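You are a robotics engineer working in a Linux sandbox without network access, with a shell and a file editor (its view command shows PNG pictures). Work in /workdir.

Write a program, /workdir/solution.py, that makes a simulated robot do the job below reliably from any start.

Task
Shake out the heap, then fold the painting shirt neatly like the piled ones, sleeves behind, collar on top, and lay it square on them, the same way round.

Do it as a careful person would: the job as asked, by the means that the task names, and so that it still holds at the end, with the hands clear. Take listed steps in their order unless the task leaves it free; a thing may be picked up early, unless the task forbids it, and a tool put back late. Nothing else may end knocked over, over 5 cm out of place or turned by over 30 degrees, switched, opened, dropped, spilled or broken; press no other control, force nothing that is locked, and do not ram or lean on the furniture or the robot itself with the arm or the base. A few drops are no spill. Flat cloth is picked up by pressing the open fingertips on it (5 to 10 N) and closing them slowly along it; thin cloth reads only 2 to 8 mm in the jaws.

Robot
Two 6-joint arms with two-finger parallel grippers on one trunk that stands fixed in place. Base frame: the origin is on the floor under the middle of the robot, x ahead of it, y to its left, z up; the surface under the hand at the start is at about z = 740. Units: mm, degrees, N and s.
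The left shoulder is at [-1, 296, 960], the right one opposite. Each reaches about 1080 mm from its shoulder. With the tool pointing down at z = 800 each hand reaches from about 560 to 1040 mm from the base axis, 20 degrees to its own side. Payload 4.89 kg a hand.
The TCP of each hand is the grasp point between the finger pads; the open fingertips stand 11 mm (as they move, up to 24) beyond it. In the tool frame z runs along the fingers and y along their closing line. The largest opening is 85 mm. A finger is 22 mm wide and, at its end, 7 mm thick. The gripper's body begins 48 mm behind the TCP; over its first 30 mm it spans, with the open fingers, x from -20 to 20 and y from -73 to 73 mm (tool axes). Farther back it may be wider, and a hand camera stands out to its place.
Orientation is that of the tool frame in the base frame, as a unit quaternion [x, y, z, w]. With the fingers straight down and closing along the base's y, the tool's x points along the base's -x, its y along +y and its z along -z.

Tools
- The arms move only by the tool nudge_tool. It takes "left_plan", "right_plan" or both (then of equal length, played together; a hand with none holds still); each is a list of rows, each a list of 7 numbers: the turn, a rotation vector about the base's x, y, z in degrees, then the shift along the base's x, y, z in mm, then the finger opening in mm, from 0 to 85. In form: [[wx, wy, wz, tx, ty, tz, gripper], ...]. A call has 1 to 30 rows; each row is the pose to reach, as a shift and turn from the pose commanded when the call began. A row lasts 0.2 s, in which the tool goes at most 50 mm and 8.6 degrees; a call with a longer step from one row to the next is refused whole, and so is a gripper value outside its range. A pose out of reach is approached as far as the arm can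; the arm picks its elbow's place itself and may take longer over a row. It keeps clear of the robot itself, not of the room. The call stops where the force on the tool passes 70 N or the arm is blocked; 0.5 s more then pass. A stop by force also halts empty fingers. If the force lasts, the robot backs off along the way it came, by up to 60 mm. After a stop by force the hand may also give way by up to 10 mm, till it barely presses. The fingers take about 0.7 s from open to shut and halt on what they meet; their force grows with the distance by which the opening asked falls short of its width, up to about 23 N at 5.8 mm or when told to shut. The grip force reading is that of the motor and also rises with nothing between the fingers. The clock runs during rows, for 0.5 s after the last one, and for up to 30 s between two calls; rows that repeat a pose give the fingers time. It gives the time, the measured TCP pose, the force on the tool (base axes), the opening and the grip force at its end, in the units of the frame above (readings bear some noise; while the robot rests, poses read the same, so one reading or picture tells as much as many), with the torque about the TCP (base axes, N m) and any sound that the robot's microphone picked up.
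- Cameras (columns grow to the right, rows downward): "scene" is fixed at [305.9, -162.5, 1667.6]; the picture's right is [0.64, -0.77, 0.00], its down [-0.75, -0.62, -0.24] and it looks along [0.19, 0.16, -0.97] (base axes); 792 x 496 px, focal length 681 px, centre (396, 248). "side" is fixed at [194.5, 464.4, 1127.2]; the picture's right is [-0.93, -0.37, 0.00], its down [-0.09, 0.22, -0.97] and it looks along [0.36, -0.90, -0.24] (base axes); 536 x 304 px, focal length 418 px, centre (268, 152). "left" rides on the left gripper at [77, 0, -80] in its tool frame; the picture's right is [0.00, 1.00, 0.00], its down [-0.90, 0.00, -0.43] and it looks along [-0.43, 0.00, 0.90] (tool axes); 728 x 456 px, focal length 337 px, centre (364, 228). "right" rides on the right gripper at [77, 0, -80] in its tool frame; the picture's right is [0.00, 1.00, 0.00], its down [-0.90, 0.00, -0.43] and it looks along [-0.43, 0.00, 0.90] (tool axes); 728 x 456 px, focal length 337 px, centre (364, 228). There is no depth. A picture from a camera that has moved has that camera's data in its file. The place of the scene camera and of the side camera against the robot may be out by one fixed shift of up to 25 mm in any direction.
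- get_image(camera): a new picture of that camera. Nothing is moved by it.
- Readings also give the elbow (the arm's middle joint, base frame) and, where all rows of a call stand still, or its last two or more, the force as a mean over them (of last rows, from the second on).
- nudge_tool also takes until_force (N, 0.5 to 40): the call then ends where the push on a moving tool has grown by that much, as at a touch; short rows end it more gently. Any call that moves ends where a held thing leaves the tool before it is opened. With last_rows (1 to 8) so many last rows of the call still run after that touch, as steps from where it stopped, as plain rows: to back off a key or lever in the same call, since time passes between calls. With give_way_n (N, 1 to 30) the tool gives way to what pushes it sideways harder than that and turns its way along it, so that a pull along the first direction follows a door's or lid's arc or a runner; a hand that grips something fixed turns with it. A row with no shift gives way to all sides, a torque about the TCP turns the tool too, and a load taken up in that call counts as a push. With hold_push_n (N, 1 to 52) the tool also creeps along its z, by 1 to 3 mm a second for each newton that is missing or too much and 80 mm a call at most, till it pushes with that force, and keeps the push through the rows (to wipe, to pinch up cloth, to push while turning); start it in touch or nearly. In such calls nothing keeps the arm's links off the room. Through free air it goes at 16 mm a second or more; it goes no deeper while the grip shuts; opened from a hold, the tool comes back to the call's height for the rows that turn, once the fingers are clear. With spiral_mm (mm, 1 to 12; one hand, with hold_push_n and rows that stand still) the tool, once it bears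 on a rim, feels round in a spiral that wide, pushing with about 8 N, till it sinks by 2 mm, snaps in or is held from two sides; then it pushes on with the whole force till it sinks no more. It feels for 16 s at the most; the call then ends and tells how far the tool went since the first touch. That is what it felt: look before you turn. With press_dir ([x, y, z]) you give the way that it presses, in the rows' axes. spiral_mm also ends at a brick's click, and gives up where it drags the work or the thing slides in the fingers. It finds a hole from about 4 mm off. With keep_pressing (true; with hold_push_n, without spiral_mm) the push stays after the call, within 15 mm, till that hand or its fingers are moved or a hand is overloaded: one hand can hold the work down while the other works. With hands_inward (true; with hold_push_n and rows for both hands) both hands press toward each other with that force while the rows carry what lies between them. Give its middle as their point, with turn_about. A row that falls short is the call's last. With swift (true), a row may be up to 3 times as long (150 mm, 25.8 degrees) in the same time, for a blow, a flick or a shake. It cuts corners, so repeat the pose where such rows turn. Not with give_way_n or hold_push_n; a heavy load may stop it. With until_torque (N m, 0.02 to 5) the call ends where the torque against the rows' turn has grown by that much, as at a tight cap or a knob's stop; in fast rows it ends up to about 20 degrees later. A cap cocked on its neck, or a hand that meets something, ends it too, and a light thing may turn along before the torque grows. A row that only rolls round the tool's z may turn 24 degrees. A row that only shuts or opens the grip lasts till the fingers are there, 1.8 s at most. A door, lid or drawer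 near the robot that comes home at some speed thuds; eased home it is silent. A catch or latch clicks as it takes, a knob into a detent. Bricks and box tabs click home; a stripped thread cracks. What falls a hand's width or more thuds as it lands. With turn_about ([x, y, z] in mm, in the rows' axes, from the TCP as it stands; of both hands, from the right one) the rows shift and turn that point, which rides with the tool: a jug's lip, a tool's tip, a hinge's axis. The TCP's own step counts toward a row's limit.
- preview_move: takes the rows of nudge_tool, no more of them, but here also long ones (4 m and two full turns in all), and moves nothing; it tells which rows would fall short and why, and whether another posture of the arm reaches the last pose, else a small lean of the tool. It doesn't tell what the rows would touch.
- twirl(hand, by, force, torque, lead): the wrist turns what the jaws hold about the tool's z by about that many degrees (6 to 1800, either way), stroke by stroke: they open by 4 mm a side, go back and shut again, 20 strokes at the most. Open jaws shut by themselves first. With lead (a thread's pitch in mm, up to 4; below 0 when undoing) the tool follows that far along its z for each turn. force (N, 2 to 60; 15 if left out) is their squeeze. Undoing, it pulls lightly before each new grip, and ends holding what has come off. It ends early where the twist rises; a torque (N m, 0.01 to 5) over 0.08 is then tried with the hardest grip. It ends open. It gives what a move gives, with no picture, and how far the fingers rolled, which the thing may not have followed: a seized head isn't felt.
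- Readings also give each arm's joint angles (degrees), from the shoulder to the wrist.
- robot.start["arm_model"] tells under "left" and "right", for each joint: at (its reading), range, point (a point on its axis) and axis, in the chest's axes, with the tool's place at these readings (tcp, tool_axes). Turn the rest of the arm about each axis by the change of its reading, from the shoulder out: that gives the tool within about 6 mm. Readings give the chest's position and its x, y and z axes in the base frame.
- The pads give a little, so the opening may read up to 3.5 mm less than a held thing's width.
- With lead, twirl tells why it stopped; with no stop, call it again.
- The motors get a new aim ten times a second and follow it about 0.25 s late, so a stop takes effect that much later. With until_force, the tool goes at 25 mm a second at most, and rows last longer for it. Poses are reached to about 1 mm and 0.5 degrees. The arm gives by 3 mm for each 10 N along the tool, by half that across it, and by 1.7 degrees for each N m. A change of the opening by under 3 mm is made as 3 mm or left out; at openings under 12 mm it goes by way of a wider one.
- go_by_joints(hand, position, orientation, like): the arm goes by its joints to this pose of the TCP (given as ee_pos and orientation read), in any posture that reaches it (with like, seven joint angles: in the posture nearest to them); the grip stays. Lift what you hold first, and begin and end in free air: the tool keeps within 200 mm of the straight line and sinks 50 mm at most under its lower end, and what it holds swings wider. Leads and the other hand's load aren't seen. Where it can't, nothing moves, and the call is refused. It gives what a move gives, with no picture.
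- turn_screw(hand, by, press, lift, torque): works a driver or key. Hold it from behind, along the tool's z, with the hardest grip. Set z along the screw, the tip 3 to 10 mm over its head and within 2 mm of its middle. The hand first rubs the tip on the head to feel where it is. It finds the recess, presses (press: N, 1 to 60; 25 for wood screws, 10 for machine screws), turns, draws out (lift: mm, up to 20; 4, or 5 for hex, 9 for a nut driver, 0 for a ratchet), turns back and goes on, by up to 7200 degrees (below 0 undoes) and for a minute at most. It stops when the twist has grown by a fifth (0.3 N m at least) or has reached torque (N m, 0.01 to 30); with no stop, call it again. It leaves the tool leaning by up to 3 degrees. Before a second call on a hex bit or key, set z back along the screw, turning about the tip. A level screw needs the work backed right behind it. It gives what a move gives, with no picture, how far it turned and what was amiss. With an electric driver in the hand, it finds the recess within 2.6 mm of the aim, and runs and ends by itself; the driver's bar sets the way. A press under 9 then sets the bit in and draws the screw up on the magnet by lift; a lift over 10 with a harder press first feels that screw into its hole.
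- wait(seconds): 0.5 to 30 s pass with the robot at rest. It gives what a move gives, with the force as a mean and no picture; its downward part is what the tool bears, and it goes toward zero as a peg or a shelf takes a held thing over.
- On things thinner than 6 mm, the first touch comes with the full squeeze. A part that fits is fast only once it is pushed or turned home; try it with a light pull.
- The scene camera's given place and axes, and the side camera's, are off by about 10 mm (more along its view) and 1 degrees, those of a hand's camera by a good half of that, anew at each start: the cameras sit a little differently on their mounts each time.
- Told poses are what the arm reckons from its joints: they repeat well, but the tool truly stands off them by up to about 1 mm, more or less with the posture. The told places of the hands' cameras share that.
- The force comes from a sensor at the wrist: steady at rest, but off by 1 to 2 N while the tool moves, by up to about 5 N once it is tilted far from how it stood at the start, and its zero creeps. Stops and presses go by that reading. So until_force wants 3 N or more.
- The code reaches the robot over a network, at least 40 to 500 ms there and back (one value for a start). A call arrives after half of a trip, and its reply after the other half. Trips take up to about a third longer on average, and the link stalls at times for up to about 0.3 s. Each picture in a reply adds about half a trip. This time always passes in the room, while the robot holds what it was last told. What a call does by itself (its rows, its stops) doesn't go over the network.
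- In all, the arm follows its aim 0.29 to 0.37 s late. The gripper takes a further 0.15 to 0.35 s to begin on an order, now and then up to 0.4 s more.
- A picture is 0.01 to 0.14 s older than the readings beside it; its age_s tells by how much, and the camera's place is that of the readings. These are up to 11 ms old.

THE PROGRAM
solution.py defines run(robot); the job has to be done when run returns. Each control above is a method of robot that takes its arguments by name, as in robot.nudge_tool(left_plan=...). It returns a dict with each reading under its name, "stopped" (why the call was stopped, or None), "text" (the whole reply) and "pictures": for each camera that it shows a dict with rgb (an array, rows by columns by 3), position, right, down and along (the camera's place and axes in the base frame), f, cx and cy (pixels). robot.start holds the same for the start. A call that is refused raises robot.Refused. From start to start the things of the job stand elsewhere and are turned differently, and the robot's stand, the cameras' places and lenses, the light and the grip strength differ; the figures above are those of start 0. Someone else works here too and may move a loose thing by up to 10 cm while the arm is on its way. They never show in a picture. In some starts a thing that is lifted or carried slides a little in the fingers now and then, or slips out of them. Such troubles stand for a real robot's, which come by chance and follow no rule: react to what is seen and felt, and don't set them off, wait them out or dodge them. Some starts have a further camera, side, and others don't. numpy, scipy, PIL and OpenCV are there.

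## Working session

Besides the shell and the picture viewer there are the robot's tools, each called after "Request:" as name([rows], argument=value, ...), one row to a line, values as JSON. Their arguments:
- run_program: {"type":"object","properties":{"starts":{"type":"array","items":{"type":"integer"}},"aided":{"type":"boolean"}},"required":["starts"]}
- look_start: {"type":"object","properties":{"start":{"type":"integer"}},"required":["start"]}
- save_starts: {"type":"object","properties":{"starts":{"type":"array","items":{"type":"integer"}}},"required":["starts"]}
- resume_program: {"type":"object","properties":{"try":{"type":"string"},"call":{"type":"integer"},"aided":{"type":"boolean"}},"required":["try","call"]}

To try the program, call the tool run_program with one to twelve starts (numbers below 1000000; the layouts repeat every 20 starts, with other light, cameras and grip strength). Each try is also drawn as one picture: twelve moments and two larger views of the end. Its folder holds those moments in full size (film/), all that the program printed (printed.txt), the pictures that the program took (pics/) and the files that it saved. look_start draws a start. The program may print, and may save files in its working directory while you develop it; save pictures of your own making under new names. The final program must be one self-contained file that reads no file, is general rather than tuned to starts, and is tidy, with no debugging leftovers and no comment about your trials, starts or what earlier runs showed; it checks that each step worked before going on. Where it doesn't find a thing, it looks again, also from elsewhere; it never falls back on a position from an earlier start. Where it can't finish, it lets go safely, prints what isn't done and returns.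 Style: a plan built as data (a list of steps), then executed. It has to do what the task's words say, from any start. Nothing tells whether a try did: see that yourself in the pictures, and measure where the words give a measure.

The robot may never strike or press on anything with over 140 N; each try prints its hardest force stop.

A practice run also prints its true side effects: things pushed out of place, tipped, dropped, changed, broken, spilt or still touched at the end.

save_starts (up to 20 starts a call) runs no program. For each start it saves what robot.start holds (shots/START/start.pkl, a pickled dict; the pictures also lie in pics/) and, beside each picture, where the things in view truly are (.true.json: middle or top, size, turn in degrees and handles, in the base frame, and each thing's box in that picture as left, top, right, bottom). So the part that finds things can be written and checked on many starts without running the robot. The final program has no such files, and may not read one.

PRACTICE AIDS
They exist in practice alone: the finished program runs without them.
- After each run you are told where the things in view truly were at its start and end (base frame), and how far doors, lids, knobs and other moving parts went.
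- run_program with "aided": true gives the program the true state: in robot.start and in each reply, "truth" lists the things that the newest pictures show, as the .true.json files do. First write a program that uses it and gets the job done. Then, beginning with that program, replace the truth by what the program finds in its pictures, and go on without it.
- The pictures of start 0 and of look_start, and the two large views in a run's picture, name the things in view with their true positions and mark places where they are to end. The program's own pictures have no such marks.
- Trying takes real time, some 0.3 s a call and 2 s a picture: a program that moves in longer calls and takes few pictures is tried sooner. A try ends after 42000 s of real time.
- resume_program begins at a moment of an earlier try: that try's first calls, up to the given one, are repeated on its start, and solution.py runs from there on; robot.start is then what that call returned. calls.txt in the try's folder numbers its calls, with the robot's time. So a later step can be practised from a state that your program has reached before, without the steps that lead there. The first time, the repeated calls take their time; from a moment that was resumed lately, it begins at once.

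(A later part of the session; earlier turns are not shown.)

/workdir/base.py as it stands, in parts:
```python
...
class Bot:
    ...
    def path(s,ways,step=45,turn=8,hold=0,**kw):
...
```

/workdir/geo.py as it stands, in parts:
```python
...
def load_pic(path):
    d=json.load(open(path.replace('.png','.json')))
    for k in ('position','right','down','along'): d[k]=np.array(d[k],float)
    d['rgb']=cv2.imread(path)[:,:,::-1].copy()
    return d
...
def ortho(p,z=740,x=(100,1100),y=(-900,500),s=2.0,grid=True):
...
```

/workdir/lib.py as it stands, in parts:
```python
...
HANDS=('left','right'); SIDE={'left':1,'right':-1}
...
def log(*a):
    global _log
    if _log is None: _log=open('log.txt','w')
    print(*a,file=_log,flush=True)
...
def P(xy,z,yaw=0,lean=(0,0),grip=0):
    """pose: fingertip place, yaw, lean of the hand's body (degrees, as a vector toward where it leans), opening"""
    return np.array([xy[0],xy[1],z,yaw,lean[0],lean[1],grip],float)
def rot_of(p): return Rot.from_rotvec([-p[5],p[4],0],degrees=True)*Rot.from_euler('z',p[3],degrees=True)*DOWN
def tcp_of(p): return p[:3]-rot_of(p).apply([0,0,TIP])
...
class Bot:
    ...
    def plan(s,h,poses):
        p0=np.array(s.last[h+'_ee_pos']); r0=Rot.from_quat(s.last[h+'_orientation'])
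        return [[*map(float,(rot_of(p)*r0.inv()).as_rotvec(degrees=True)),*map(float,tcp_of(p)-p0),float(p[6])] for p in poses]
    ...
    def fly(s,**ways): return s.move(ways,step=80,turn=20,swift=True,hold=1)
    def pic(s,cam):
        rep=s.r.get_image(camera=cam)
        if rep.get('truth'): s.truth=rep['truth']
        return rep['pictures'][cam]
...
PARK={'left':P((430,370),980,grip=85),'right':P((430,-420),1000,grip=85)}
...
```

View /workdir/tmp/m.png

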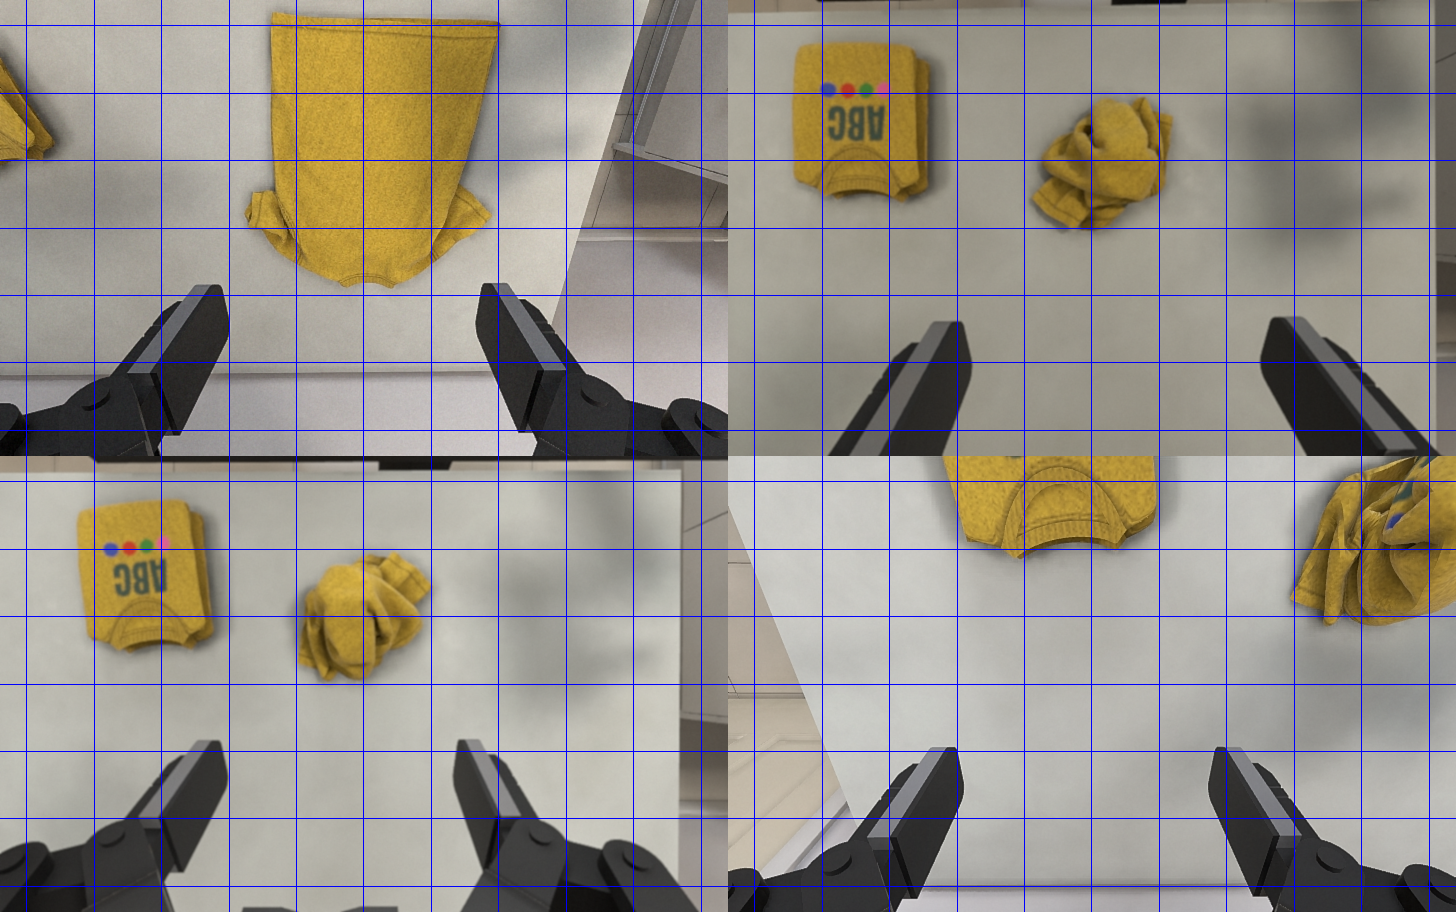

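```bash
cd /workdir; python3 - <<'EOF'
from geo import *
import ast
ims=[]
for n in (1,4,6,7,10,5):
    p=load_pic(f'runs/012_start{n}/pics/002_right.png'); t=ast.literal_eval(open(f'runs/012_start{n}/log.txt').readline())
    c=np.mean(t[0][2:],0); x=(c[0]-150,c[0]+150); y=(c[1]-150,c[1]+150); s=.5
    im=ortho(p,742,x,y,s,False); px=lambda q:(int((y[1]-q[1])/s),int((x[1]-q[0])/s))
    r,g,b=[im[...,i].astype(float) for i in (2,1,0)]; m=(b<.52*r).astype(np.uint8)
    C=max(cv2.findContours(m,0,1)[0],key=cv2.contourArea)[:,0].astype(float); D=np.linalg.norm(C[:,None]-C[None],axis=2); i,j=np.unravel_index(D.argmax(),D.shape)
    cv2.line(im,tuple(C[i].astype(int)),tuple(C[j].astype(int)),(0,255,0),1)
    for q,col in zip(t[0]+[t[1]],[(255,0,0)]*2+[(0,0,255)]*2+[(255,0,255)]): cv2.circle(im,px(q),5,col,-1)
    ims.append(im[:600,:600])
cv2.imwrite('tmp/m.png',np.vstack([np.hstack(ims[:3]),np.hstack(ims[3:])]))
EOF
```

```text
(no output)
```

View /workdir/tmp/m.png

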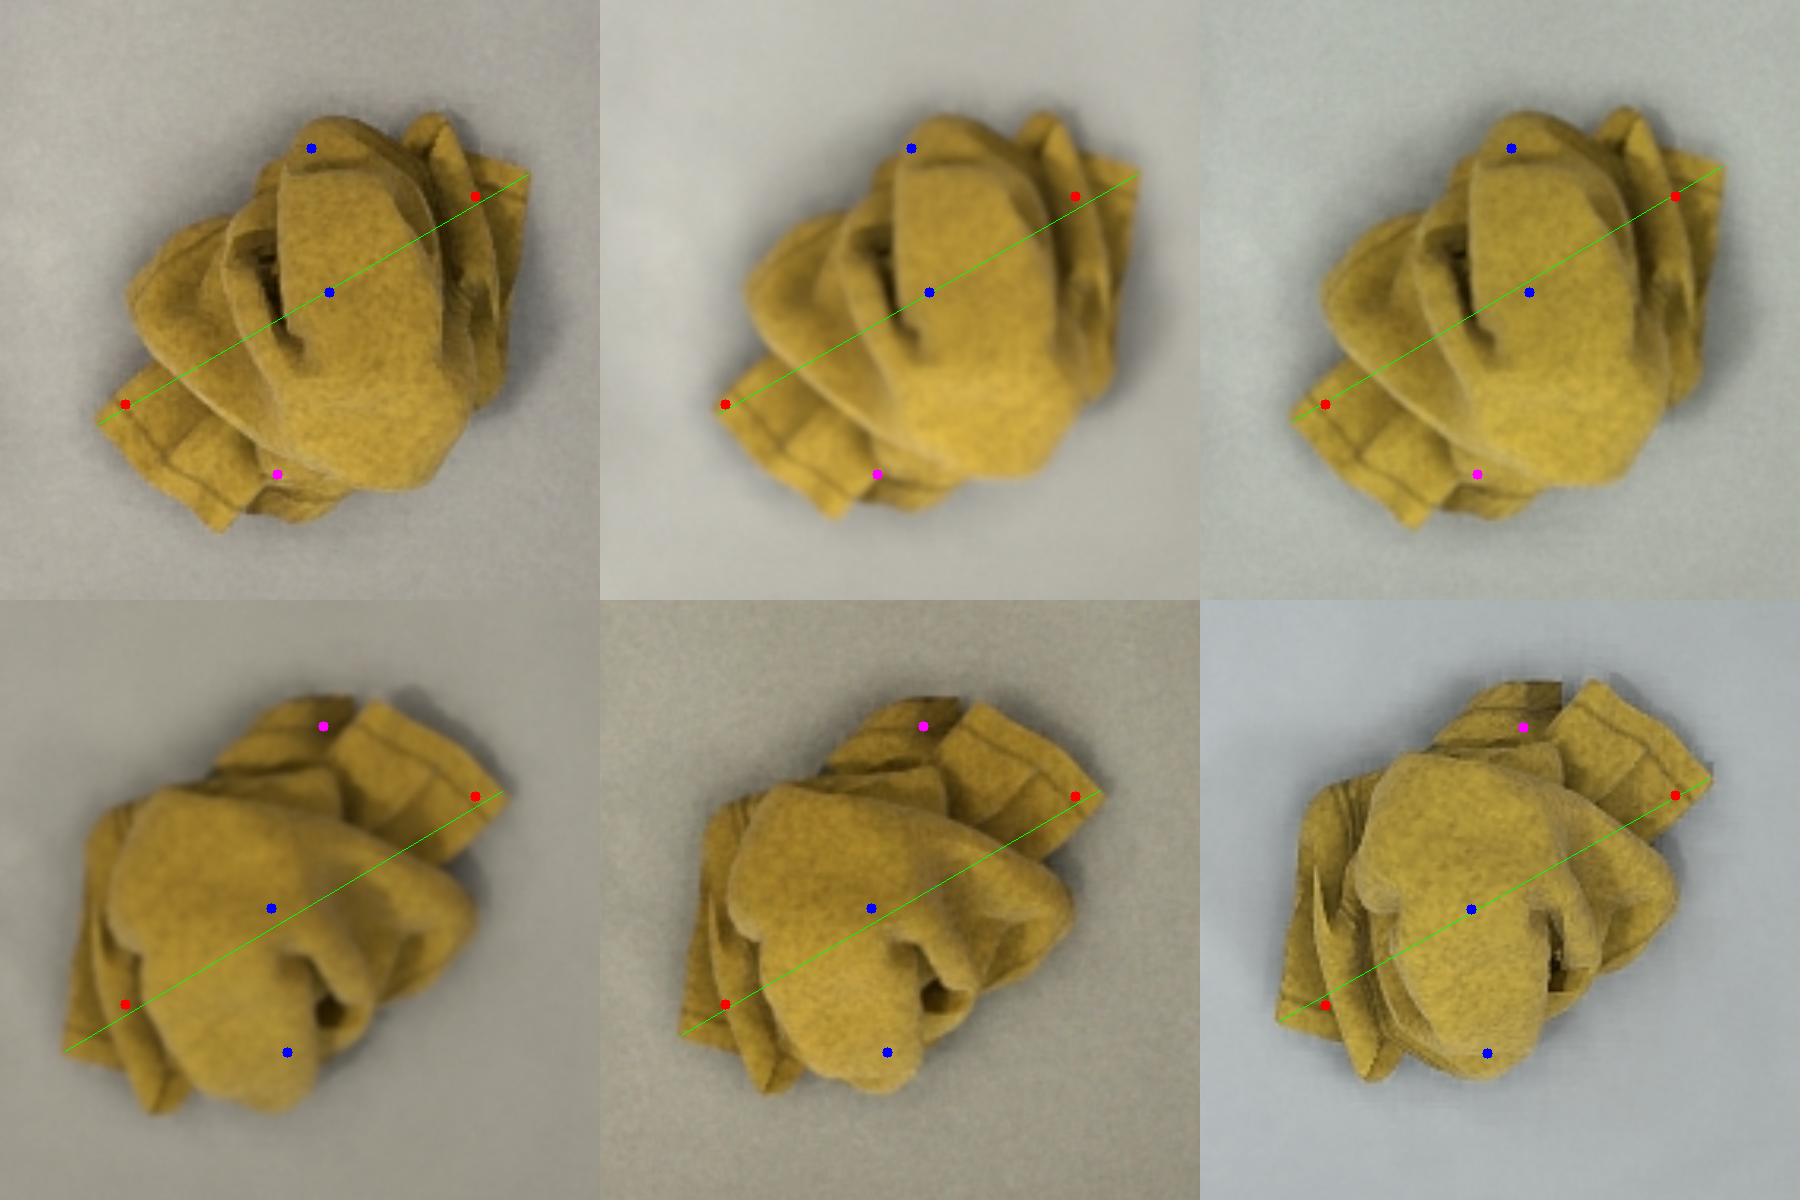

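```bash
cd /workdir; cat > eye.py <<'EOF'
from scipy.optimize import least_squares
from scipy import ndimage
ORIGIN=np.array([100.,-950.]); MAP_SIZE=(950,1500)
def camera(picture,mount):
    axes=np.array([picture[k] for k in ('right','down','along')],float).T
    return np.array(picture['position'])+axes@mount[:3], axes@Rot.from_rotvec(mount[3:6],degrees=True).as_matrix()
def lens(picture): return np.array([[picture['f'],0,picture['cx']-.5],[0,picture['f'],picture['cy']-.5],[0,0,1]])
def project(picture,mount,points):
    place,axes=camera(picture,mount)
    rays=(np.asarray(points)-place)@axes@lens(picture).T
    return rays[...,:2]/rays[...,2:]
def disc(r): return cv2.getStructuringElement(cv2.MORPH_ELLIPSE,(2*r+1,2*r+1))
class Top:
    """A picture redrawn as seen from straight above, one cell a millimetre, for things at height z."""
    def __init__(s,picture,mount,z):
        s.picture,s.z=picture,z
        place,axes=camera(picture,mount)
        s.place=place
        H=lens(picture)@axes.T@np.c_[X,Y,np.r_[ORIGIN,z]-place]
        warp=lambda im: cv2.warpPerspective(im,H,MAP_SIZE,flags=cv2.INTER_LINEAR|cv2.WARP_INVERSE_MAP)
        rgb=np.asarray(picture['rgb'],np.float32)[...,:3]
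        grey=(rgb.min(2)>.7*rgb.max(2))&(rgb.max(2)>70)
        rgb=rgb*(180/np.median(rgb[grey],0)).astype(np.float32) if grey.any() else rgb
        rows,cols=np.indices(rgb.shape[:2]); a=(cols-picture['cx'])/picture['f']; b=(rows-picture['cy'])/picture['f']
        clear=(b<.09)|((abs(a)<.2)&(b<.55))
        s.seen=warp(clear.astype(np.float32))>.99
        s.rgb=cv2.GaussianBlur(warp(rgb),(0,0),.8)
        r,g,b=np.moveaxis(s.rgb,2,0)
        s.yellow=(b<.54*r)&(g>.6*r)&(g<1.02*r)&(r>28)
        s.tints={'pink':np.minimum(r-g,3*(b-.9*g))/(r+20),'green':(g-np.maximum(r,b))/(g+20),'red':np.minimum(r-1.6*g,1.5*r-3*b)/(r+20),'blue':(b-np.maximum(r,g))/(b+20)}
        cloth=(s.yellow|(np.max(list(s.tints.values()),0)>.15)).astype(np.uint8)
        s.cloth=cv2.morphologyEx(cv2.morphologyEx(cloth,cv2.MORPH_OPEN,disc(1)),cv2.MORPH_CLOSE,disc(2))
    def outlines(s):
        found=cv2.findContours(s.cloth,cv2.RETR_EXTERNAL,cv2.CHAIN_APPROX_NONE)[0]
        return [c[:,0]+ORIGIN for c in sorted(found,key=cv2.contourArea,reverse=True) if cv2.contourArea(c)>4000]
    def whole(s,outline):
        x,y=(outline-ORIGIN).astype(int).T
        return cv2.erode(s.seen.astype(np.uint8),disc(3))[y,x].all()
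    def spots(s,tint):
        v=s.tints[tint]; labels,n=ndimage.label((v>.12)&s.seen); out=[]
        for i,box in enumerate(ndimage.find_objects(labels),1):
            m=labels[box]==i; w=np.clip(v[box]/np.percentile(v[box][m],80)-.4,0,.3)*m
            if 150<(w>0).sum()<700 and max(m.shape)<1.5*min(m.shape):
                out.append(np.array(ndimage.center_of_mass(w))[::-1]+[box[1].start,box[0].start]+ORIGIN)
        return out
    def prints(s):
        """Every row of the print's four dots, from the wearer's right to left."""
        spots={t:s.spots(t) for t in s.tints}; out=[]
        for blue in spots['blue']:
            for red in spots['red']:
                if 20<np.linalg.norm(red-blue)<36:
                    row=[[p for p in spots[t] if np.linalg.norm(p-(blue+k*(red-blue)))<4*k] for t,k in (('pink',3),('green',2))]
                    if all(row): out.append(np.array([row[0][0],row[1][0],red,blue]))
        return out
def area(outline): return cv2.contourArea(outline.astype(np.float32))
def inside(outline,p): return cv2.pointPolygonTest(outline.astype(np.float32),tuple(map(float,p)),True)
def eye_pose(xy,z,yaw,lean):
    """The hand's pose that puts its camera over xy at height z."""
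    p=P(xy,z,yaw,lean,85); p[:3]-=rot_of(p).apply([77,0,-80-TIP]); return p
def fit_mount(sights,z):
    def misfit(v):
        pts=v[6:].reshape(4,3)
        return np.r_[np.concatenate([(project(p,v[:6],pts)-uv).ravel() for p,uv in sights])/.5,v[:3]/6,v[3:6]/.6]
    fit=least_squares(misfit,np.r_[np.zeros(6),z.ravel()],loss='soft_l1')
    return fit.x[:6],fit.x[6:].reshape(4,3),np.sqrt(np.mean(fit.fun[:-6]**2))*.5
EOF
cat > exp.py <<'EOF'
def run(robot):
    b=Bot(robot); mount=np.zeros(6)
    b.fly(left=PARK['left'],right=P((490,-450),1120,0,(15,0),85))
    p=b.pic('right'); top=Top(p,mount,780)
    rows=top.prints(); log(rows,[t for t in b.truth if 'folded' in t['name']])
    row=min(rows,key=lambda r:r[:,1].mean()); c=row.mean(0); pts=np.c_[row,[780]*4]; sights=[]
    for yaw,lean,d,off in [(0,(25,0),300,(50,0)),(70,(20,20),260,(30,0)),(70,(0,-12),330,(0,0)),(0,(-5,0),300,(0,100)),(-60,(15,-25),280,(40,-60)),(-60,(25,15),240,(0,0)),(0,(45,0),220,(0,-60))]:
        q=P((0,0),0,yaw,lean,85); ray=rot_of(q).apply([-.2,0,.98])
        eye=np.r_[c,780]-ray*d+[*off,0]
        q=eye_pose(eye[:2],eye[2],yaw,lean)
        rep=robot.preview_move(right_plan=b.plan('right',[q]))
        log(np.round(q),rep['text'][:150])
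        if 'short' in rep['text']: continue
        b.fly(right=q); p=b.pic('right'); top=Top(p,mount,780)
        rows=[r for r in top.prints() if np.linalg.norm(r.mean(0)-c)<50]
        if rows: sights.append((p,project(p,mount,np.c_[rows[0],[780]*4])))
    m,pts,rms=fit_mount(sights,pts); log('FIT',len(sights),np.round(m,2),np.round(pts,1).tolist(),round(rms,2))
EOF
cat lib.py eye.py exp.py > solution.py; python3 - <<'EOF'
exec(open('/workdir/lib.py').read()); exec(open('/workdir/eye.py').read())
import geo,glob,time
for f in sorted(glob.glob('runs/012_*/pics/002_right.png')):
    t=time.time(); T=Top(geo.load_pic(f),np.zeros(6),780); print(f,[np.round(r.mean(0)) for r in T.prints()],[(round(area(o)),T.whole(o)) for o in T.outlines()],{k:len(T.spots(k)) for k in T.tints},round(time.time()-t,2))
EOF
```

```text
runs/012_start0/pics/002_right.png [] [(25415, np.False_), (25091, np.True_)] {'pink': 1, 'green': 1, 'red': 1, 'blue': 0} 0.23
runs/012_start1/pics/002_right.png [array([ 368., -588.])] [(39364, np.False_), (25724, np.True_)] {'pink': 1, 'green': 1, 'red': 1, 'blue': 1} 0.19
runs/012_start10/pics/002_right.png [array([ 353., -465.])] [(36678, np.True_), (23414, np.True_)] {'pink': 1, 'green': 1, 'red': 1, 'blue': 1} 0.17
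runs/012_start11/pics/002_right.png [array([ 378., -515.])] [(37746, np.True_), (23744, np.True_)] {'pink': 1, 'green': 1, 'red': 1, 'blue': 1} 0.17
runs/012_start2/pics/002_right.png [array([ 378., -529.])] [(38850, np.True_), (25586, np.True_)] {'pink': 1, 'green': 1, 'red': 1, 'blue': 1} 0.15
runs/012_start3/pics/002_right.png [array([ 347., -564.])] [(38794, np.True_), (25014, np.True_)] {'pink': 1, 'green': 1, 'red': 1, 'blue': 1} 0.16
runs/012_start4/pics/002_right.png [array([ 316., -466.])] [(37336, np.True_), (24332, np.True_)] {'pink': 1, 'green': 1, 'red': 1, 'blue': 1} 0.15
runs/012_start5/pics/002_right.png [] [(24458, np.False_), (18185, np.False_)] {'pink': 1, 'green': 1, 'red': 0, 'blue': 0} 0.14
runs/012_start6/pics/002_right.png [array([ 333., -477.])] [(40064, np.True_), (25801, np.True_)] {'pink': 1, 'green': 1, 'red': 1, 'blue': 1} 0.16
runs/012_start7/pics/002_right.png [array([ 315., -476.])] [(41596, np.True_), (25848, np.True_)] {'pink': 1, 'green': 1, 'red': 1, 'blue': 1} 0.15
runs/012_start8/pics/002_right.png [array([ 357., -519.])] [(40147, np.True_), (25987, np.True_)] {'pink': 1, 'green': 1, 'red': 1, 'blue': 1} 0.16
runs/012_start9/pics/002_right.png [array([ 287., -502.])] [(40056, np.True_), (25494, np.True_)] {'pink': 1, 'green': 1, 'red': 1, 'blue': 1} 0.16
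```

Request:
run_program(starts=[5,9,7,2], aided=true)

```text
start 5: the program ran to its end; ended at 20 s after 23 calls; force stops 0; side effects: none; picture: runs/017_start5/film.png
truly, at the start (base frame, mm): yellow painting shirt middle [473.0, -211.0, 772.0], its own corners (two of the hem, then the upper outer ends) [[394.0, -215.0, 741.0], [466.0, -207.0, 741.0], [523.0, -309.0, 741.0], [418.0, -134.0, 741.0]], the middle of its top edge [557.0, -233.0, 745.0], 20% lying open; folded painting shirt middle [466.0, -688.0, 771.0], turned -114.0 degrees; folded painting shirt middle [475.0, -684.0, 750.0], turned -117.0 degrees
truly, at the end (base frame, mm): yellow painting shirt middle [473.0, -211.0, 772.0], its own corners (two of the hem, then the upper outer ends) [[394.0, -215.0, 741.0], [466.0, -207.0, 741.0], [523.0, -309.0, 741.0], [418.0, -134.0, 741.0]], the middle of its top edge [557.0, -233.0, 745.0], 20% lying open; folded painting shirt middle [466.0, -688.0, 771.0], turned -114.0 degrees; folded painting shirt middle [475.0, -684.0, 750.0], turned -117.0 degrees

start 9: the program ran to its end; ended at 23 s after 21 calls; force stops 0; side effects: none; picture: runs/017_start9/film.png
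truly, at the start (base frame, mm): yellow painting shirt middle [417.0, -129.0, 772.0], its own corners (two of the hem, then the upper outer ends) [[496.0, -124.0, 741.0], [424.0, -133.0, 741.0], [368.0, -31.0, 741.0], [472.0, -206.0, 741.0]], the middle of its top edge [333.0, -107.0, 745.0], 20% lying open; folded painting shirt middle [329.0, -493.0, 771.0], turned -82.0 degrees; folded painting shirt middle [341.0, -483.0, 750.0], turned -85.0 degrees
truly, at the end (base frame, mm): yellow painting shirt middle [417.0, -129.0, 772.0], its own corners (two of the hem, then the upper outer ends) [[496.0, -124.0, 741.0], [424.0, -133.0, 741.0], [368.0, -31.0, 741.0], [472.0, -206.0, 741.0]], the middle of its top edge [333.0, -107.0, 745.0], 20% lying open; folded painting shirt middle [329.0, -493.0, 771.0], turned -82.0 degrees; folded painting shirt middle [341.0, -483.0, 750.0], turned -85.0 degrees

start 7: the program ran to its end; ended at 19 s after 23 calls; force stops 0; side effects: none; picture: runs/017_start7/film.png
truly, at the start (base frame, mm): yellow painting shirt middle [423.0, -111.0, 772.0], its own corners (two of the hem, then the upper outer ends) [[344.0, -115.0, 741.0], [416.0, -107.0, 741.0], [472.0, -209.0, 741.0], [368.0, -34.0, 741.0]], the middle of its top edge [507.0, -133.0, 745.0], 20% lying open; folded painting shirt middle [356.0, -473.0, 771.0], turned -92.0 degrees; folded painting shirt middle [366.0, -472.0, 750.0], turned -95.0 degrees
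truly, at the end (base frame, mm): yellow painting shirt middle [423.0, -111.0, 772.0], its own corners (two of the hem, then the upper outer ends) [[344.0, -115.0, 741.0], [416.0, -107.0, 741.0], [472.0, -209.0, 741.0], [368.0, -34.0, 741.0]], the middle of its top edge [507.0, -133.0, 745.0], 20% lying open; folded painting shirt middle [356.0, -473.0, 771.0], turned -92.0 degrees; folded painting shirt middle [366.0, -472.0, 750.0], turned -95.0 degrees

start 2: the program ran to its end; ended at 21 s after 23 calls; force stops 0; side effects: none; picture: runs/017_start2/film.png
truly, at the start (base frame, mm): yellow painting shirt middle [417.0, -129.0, 772.0], its own corners (two of the hem, then the upper outer ends) [[496.0, -125.0, 741.0], [424.0, -133.0, 741.0], [368.0, -31.0, 741.0], [472.0, -206.0, 741.0]], the middle of its top edge [333.0, -107.0, 745.0], 20% lying open; folded painting shirt middle [403.0, -513.0, 771.0], turned -56.0 degrees; folded painting shirt middle [408.0, -508.0, 750.0], turned -59.0 degrees
truly, at the end (base frame, mm): yellow painting shirt middle [417.0, -129.0, 772.0], its own corners (two of the hem, then the upper outer ends) [[496.0, -125.0, 741.0], [424.0, -133.0, 741.0], [368.0, -31.0, 741.0], [472.0, -206.0, 741.0]], the middle of its top edge [333.0, -107.0, 745.0], 20% lying open; folded painting shirt middle [403.0, -513.0, 771.0], turned -56.0 degrees; folded painting shirt middle [408.0, -508.0, 750.0], turned -59.0 degrees
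```

```bash
cd /workdir; for d in runs/017_*; do echo $d; tail -n 8 $d/log.txt | cut -c1-260; done
```

```text
runs/017_start2
[ 521. -532.  945.    0.   25.    0.   85.] every row is in reach
[ 463. -460.  902.   70.   20.   20.   85.] every row is in reach
[ 379. -568.  997.   70.    0.  -12.   85.] every row is in reach
[ 376. -432.  971.    0.   -5.    0.   85.] every row is in reach
[ 467. -680.  919.  -60.   15.  -25.   85.] every row is in reach
[ 445. -525.  895.  -60.   25.   15.   85.] every row is in reach
[ 478. -592.  836.    0.   45.    0.   85.] every row is in reach
FIT 7 [ 0.81 -2.94  3.53  0.49 -0.32  0.16] [[345.8, -500.7, 775.9], [361.0, -522.8, 774.1], [376.0, -544.9, 773.2], [390.8, -567.1, 775.2]] 0.12
runs/017_start5
[ 583. -665.  945.    0.   25.    0.   85.] every row is in reach
[ 524. -593.  902.   70.   20.   20.   85.] every row is in reach
[ 441. -700.  997.   70.    0.  -12.   85.] every row is in reach
[ 437. -565.  971.    0.   -5.    0.   85.] every row is in reach
[ 529. -812.  919.  -60.   15.  -25.   85.] every row is in reach
[ 506. -657.  895.  -60.   25.   15.   85.] every row is in reach
[ 539. -725.  836.    0.   45.    0.   85.] every row is in reach
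FIT 7 [-2.88 -2.88 -1.15  0.56  0.07  0.1 ] [[445.3, -632.7, 776.6], [434.9, -657.3, 774.7], [424.2, -681.9, 773.5], [413.5, -706.4, 775.4]] 0.1
runs/017_start7
[ 455. -466.  945.    0.   25.    0.   85.] every row is in reach
[ 396. -394.  902.   70.   20.   20.   85.] every row is in reach
[ 313. -502.  997.   70.    0.  -12.   85.] every row is in reach
[ 309. -366.  971.    0.   -5.    0.   85.] every row is in reach
[ 401. -613.  919.  -60.   15.  -25.   85.] every row is in reach
[ 378. -459.  895.  -60.   25.   15.   85.] every row is in reach
[ 411. -526.  836.    0.   45.    0.   85.] every row is in reach
FIT 7 [-6.   -2.64 18.12 -0.16 -0.11  0.73] [[315.7, -429.5, 776.9], [315.3, -456.3, 774.9], [314.7, -483.0, 773.8], [313.9, -509.8, 775.7]] 0.2
runs/017_start9
[ 435. -501.  945.    0.   25.    0.   85.] every row is in reach
[ 377. -429.  902.   70.   20.   20.   85.] every row is in reach
[ 293. -537.  997.   70.    0.  -12.   85.] every row is in reach
[ 290. -401.  971.    0.   -5.    0.   85.] right hand would fall short: row 1 (row 1: the arm would meet the robot's body; short by 36.0 mm and 18.0 degrees; another posture of the arm reaches 
[ 381. -648.  919.  -60.   15.  -25.   85.] every row is in reach
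[ 359. -493.  895.  -60.   25.   15.   85.] every row is in reach
[ 392. -561.  836.    0.   45.    0.   85.] every row is in reach
FIT 6 [-0.29  3.07  0.45  0.41  0.95 -0.37] [[282.2, -457.0, 777.0], [286.2, -483.4, 774.9], [290.2, -509.8, 773.7], [293.9, -536.3, 775.5]] 0.14
```

```bash
cd /workdir; python3 - <<'EOF'
import json,glob,numpy as np,pickle
for n in range(20):
    th={}
    for f in glob.glob(f'shots/{n}/pics/*.true.json'):
        for t in json.load(open(f))['things']: th[(t['name'],round(t['centre'][2]))]=t
    p=th.get(('folded painting shirt',771)) or th.get(('folded painting shirt',750)); h=[t for k,t in th.items() if 'yellow' in k[0]]
    d=pickle.load(open(f'shots/{n}/start.pkl','rb'))
    if p:
        y=np.radians(p['yaw']); left=p['centre'][1]+abs(np.sin(y))*95+abs(np.cos(y))*115
    print(n,h and h[0]['centre'],p and (p['centre'],p['yaw'],round(left)),np.round(d['left_ee_pos']),np.round(d['right_ee_pos']))
EOF
cat > tmp/side.py <<'EOF'
import sys; sys.path.insert(0,'/workdir')
from lib import *; import kin,mock
for way in (1,-1):
 for yc in (0,50):
  for s in (1,-1):
    for far in HANDS:
        near='left' if far=='right' else 'right'
        xs,xh=525+way*(220-145),525-way*(220-12)
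        out=[]
        q={h:None for h in HANDS}
        for vs,vh,z,ln in ((245,180,745,30),(92,92,830,0),(-35,27,755,-35)):
            ps=P((xs,yc+s*vs),z,0,(0,s*ln)); ph=P((xh,yc+s*vh),z,0,(0,s*ln))
            ps_={far:ps,near:ph} if way>0 else {far:ph,near:ps}
            e={}
            for h,p in ps_.items(): q[h],e[h]=kin.ik(h,tcp_of(p),rot_of(p),q[h])
            out.append(f"clr{kin.clear(q['left'],q['right'])[0]} el{q['left'][2]:.0f}/{q['right'][2]:.0f} e{max(e.values()):.0f}")
        print('way',way,'yc',yc,'side',s,'far',far,*out,sep=' | ')
EOF
python3 tmp/side.py
```

```text
0 [467.0, -179.0, 772.0] ([446.0, -648.0, 771.0], -104.0, -528) [ 560.   24. 1086.] [ 439. -444. 1034.]
1 [417.0, -129.0, 772.0] ([409.0, -575.0, 771.0], -74.0, -452) [ 552.   98. 1095.] [ 504. -409. 1031.]
2 [417.0, -129.0, 772.0] ([403.0, -513.0, 771.0], -56.0, -370) [ 560.   17. 1039.] [ 515. -356. 1025.]
3 [417.0, -129.0, 772.0] ([382.0, -560.0, 771.0], -75.0, -438) [ 555.   74. 1058.] [ 544. -374. 1067.]
4 [417.0, -129.0, 772.0] ([355.0, -460.0, 771.0], -85.0, -355) [ 551.  102. 1030.] [ 634. -484. 1020.]
5 [473.0, -211.0, 772.0] ([466.0, -688.0, 771.0], -114.0, -554) [ 560.  -18. 1068.] [ 574. -532. 1080.]
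6 [417.0, -129.0, 772.0] ([372.0, -481.0, 771.0], -102.0, -364) [ 555.   81. 1005.] [ 499. -432. 1033.]
7 [423.0, -111.0, 772.0] ([356.0, -473.0, 771.0], -92.0, -374) [ 554.   84. 1072.] [ 592. -371. 1010.]
8 [417.0, -129.0, 772.0] ([394.0, -504.0, 771.0], -80.0, -390) [ 472.   44. 1111.] [ 549. -536. 1091.]
9 [417.0, -129.0, 772.0] ([329.0, -493.0, 771.0], -82.0, -383) [ 555.   78. 1020.] [ 490. -455. 1040.]
10 [423.0, -111.0, 772.0] ([385.0, -490.0, 771.0], -105.0, -368) [ 626.  114. 1057.] [ 496. -364. 1089.]
11 [423.0, -111.0, 772.0] ([405.0, -538.0, 771.0], -121.0, -397) [ 547.  123. 1038.] [ 535. -449. 1109.]
12 [423.0, -61.0, 772.0] ([400.0, -414.0, 771.0], -95.0, -309) [ 624.  226. 1046.] [ 488. -275. 1074.]
13 [423.0, -111.0, 772.0] ([356.0, -520.0, 771.0], -69.0, -390) [ 558.   42. 1064.] [ 557. -499. 1080.]
14 [417.0, -29.0, 772.0] ([369.0, -368.0, 771.0], -78.0, -251) [ 682.  258. 1021.] [ 560. -291. 1056.]
15 [417.0, -129.0, 772.0] ([408.0, -458.0, 771.0], -80.0, -344) [ 560.   12. 1020.] [ 553. -559. 1013.]
16 [417.0, -129.0, 772.0] ([416.0, -637.0, 771.0], -98.0, -527) [ 560.   24. 1091.] [ 600. -416. 1099.]
17 [417.0, -129.0, 772.0] ([358.0, -544.0, 771.0], -75.0, -422) [ 557.   62. 1059.] [ 620. -478. 1023.]
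18 [417.0, -229.0, 772.0] ([400.0, -629.0, 771.0], -80.0, -515) [ 561.   -9. 1057.] [ 398. -530. 1084.]
19 [417.0, -229.0, 772.0] ([374.0, -635.0, 771.0], -118.0, -497) [ 556.  -66. 1027.] [ 406. -630. 1053.]
way | 1 | yc | 0 | side | 1 | far | left | clr42 el117/68 e0 | clr120 el98/109 e0 | clr144 el59/141 e0
way | 1 | yc | 0 | side | 1 | far | right | clr80 el160/2 e380 | clr135 el133/75 e0 | clr143 el104/109 e0
way | 1 | yc | 0 | side | -1 | far | left | clr76 el2/160 e373 | clr135 el75/133 e0 | clr143 el109/104 e0
way | 1 | yc | 0 | side | -1 | far | right | clr42 el68/117 e0 | clr120 el109/98 e0 | clr144 el141/59 e0
way | 1 | yc | 50 | side | 1 | far | left | clr24 el117/54 e0 | clr117 el103/101 e0 | clr144 el69/135 e0
way | 1 | yc | 50 | side | 1 | far | right | clr74 el162/2 e609 | clr138 el139/67 e0 | clr144 el112/105 e0
way | 1 | yc | 50 | side | -1 | far | left | clr135 el2/156 e48 | clr131 el83/127 e0 | clr116 el113/95 e0
way | 1 | yc | 50 | side | -1 | far | right | clr67 el79/116 e0 | clr124 el116/93 e0 | clr144 el147/46 e0
way | -1 | yc | 0 | side | 1 | far | left | clr67 el92/30 e0 | clr118 el74/96 e0 | clr145 el42/132 e0
way | -1 | yc | 0 | side | 1 | far | right | clr261 el141/141 e753 | clr216 el119/143 e663 | clr-27 el81/144 e629
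way | -1 | yc | 0 | side | -1 | far | left | clr337 el158/142 e822 | clr158 el140/119 e625 | clr-32 el143/81 e623
way | -1 | yc | 0 | side | -1 | far | right | clr67 el30/92 e0 | clr118 el96/74 e0 | clr145 el132/42 e0
way | -1 | yc | 50 | side | 1 | far | left | clr84 el93/2 e141 | clr116 el79/88 e0 | clr141 el53/127 e0
way | -1 | yc | 50 | side | 1 | far | right | clr327 el142/148 e895 | clr235 el124/159 e846 | clr-70 el90/130 e546
way | -1 | yc | 50 | side | -1 | far | left | clr110 el2/140 e332 | clr126 el57/114 e0 | clr98 el85/71 e0
way | -1 | yc | 50 | side | -1 | far | right | clr77 el49/90 e0 | clr121 el103/69 e0 | clr145 el136/26 e0
```

```bash
cd /workdir; cat runs/014_start1/calls.txt | tail -18 | tr '\n' ';'; python3 - <<'EOF'
exec(open('/workdir/lib.py').read()); exec(open('/workdir/eye.py').read())
import geo
ims=[]
half=np.array([(15,0),(8,35),(0,53),(44,138),(105,238),(186,200),(181,160),(440,157)],float); T=np.r_[half,half[::-1]*[1,-1]]
for f in ['runs/016_start1/pics/037_right.png','runs/009_start21/pics/035_right.png','runs/014_start1/pics/037_right.png']:
    t=Top(geo.load_pic(f),np.zeros(6),743); o=t.outlines()[0]; top=o[o[:,0]>o[:,0].max()-18]; n=np.array([o[:,0].max(),(top[:,1].max()+top[:,1].min())/2])
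    c=(n-ORIGIN).astype(int); im=t.rgb[c[1]-280:c[1]+280,c[0]-470:c[0]+30].transpose(1,0,2)[::-1,:,::-1].clip(0,255).astype(np.uint8).copy()
    im=cv2.resize(im,None,fx=1.1,fy=1.1)
    cv2.polylines(im,[((T[:,::-1]+[280,30])*1.1).astype(np.int32)],True,(0,0,255),1); ims.append(im)
cv2.imwrite('tmp/m.png',np.hstack(ims))
EOF
```

```text
10 24.6 s nudge_tool;11 27.4 s nudge_tool;12 29.6 s nudge_tool;13 29.7 s get_image;14 32.9 s nudge_tool;15 34.5 s nudge_tool;16 39.1 s nudge_tool;17 41.1 s nudge_tool;18 41.4 s get_image;19 41.6 s get_image;20 44.6 s nudge_tool;21 47.6 s nudge_tool;22 49.4 s nudge_tool;23 54.5 s nudge_tool;24 54.7 s get_image;25 57.0 s nudge_tool;26 59.4 s nudge_tool;27 59.5 s get_image;
```

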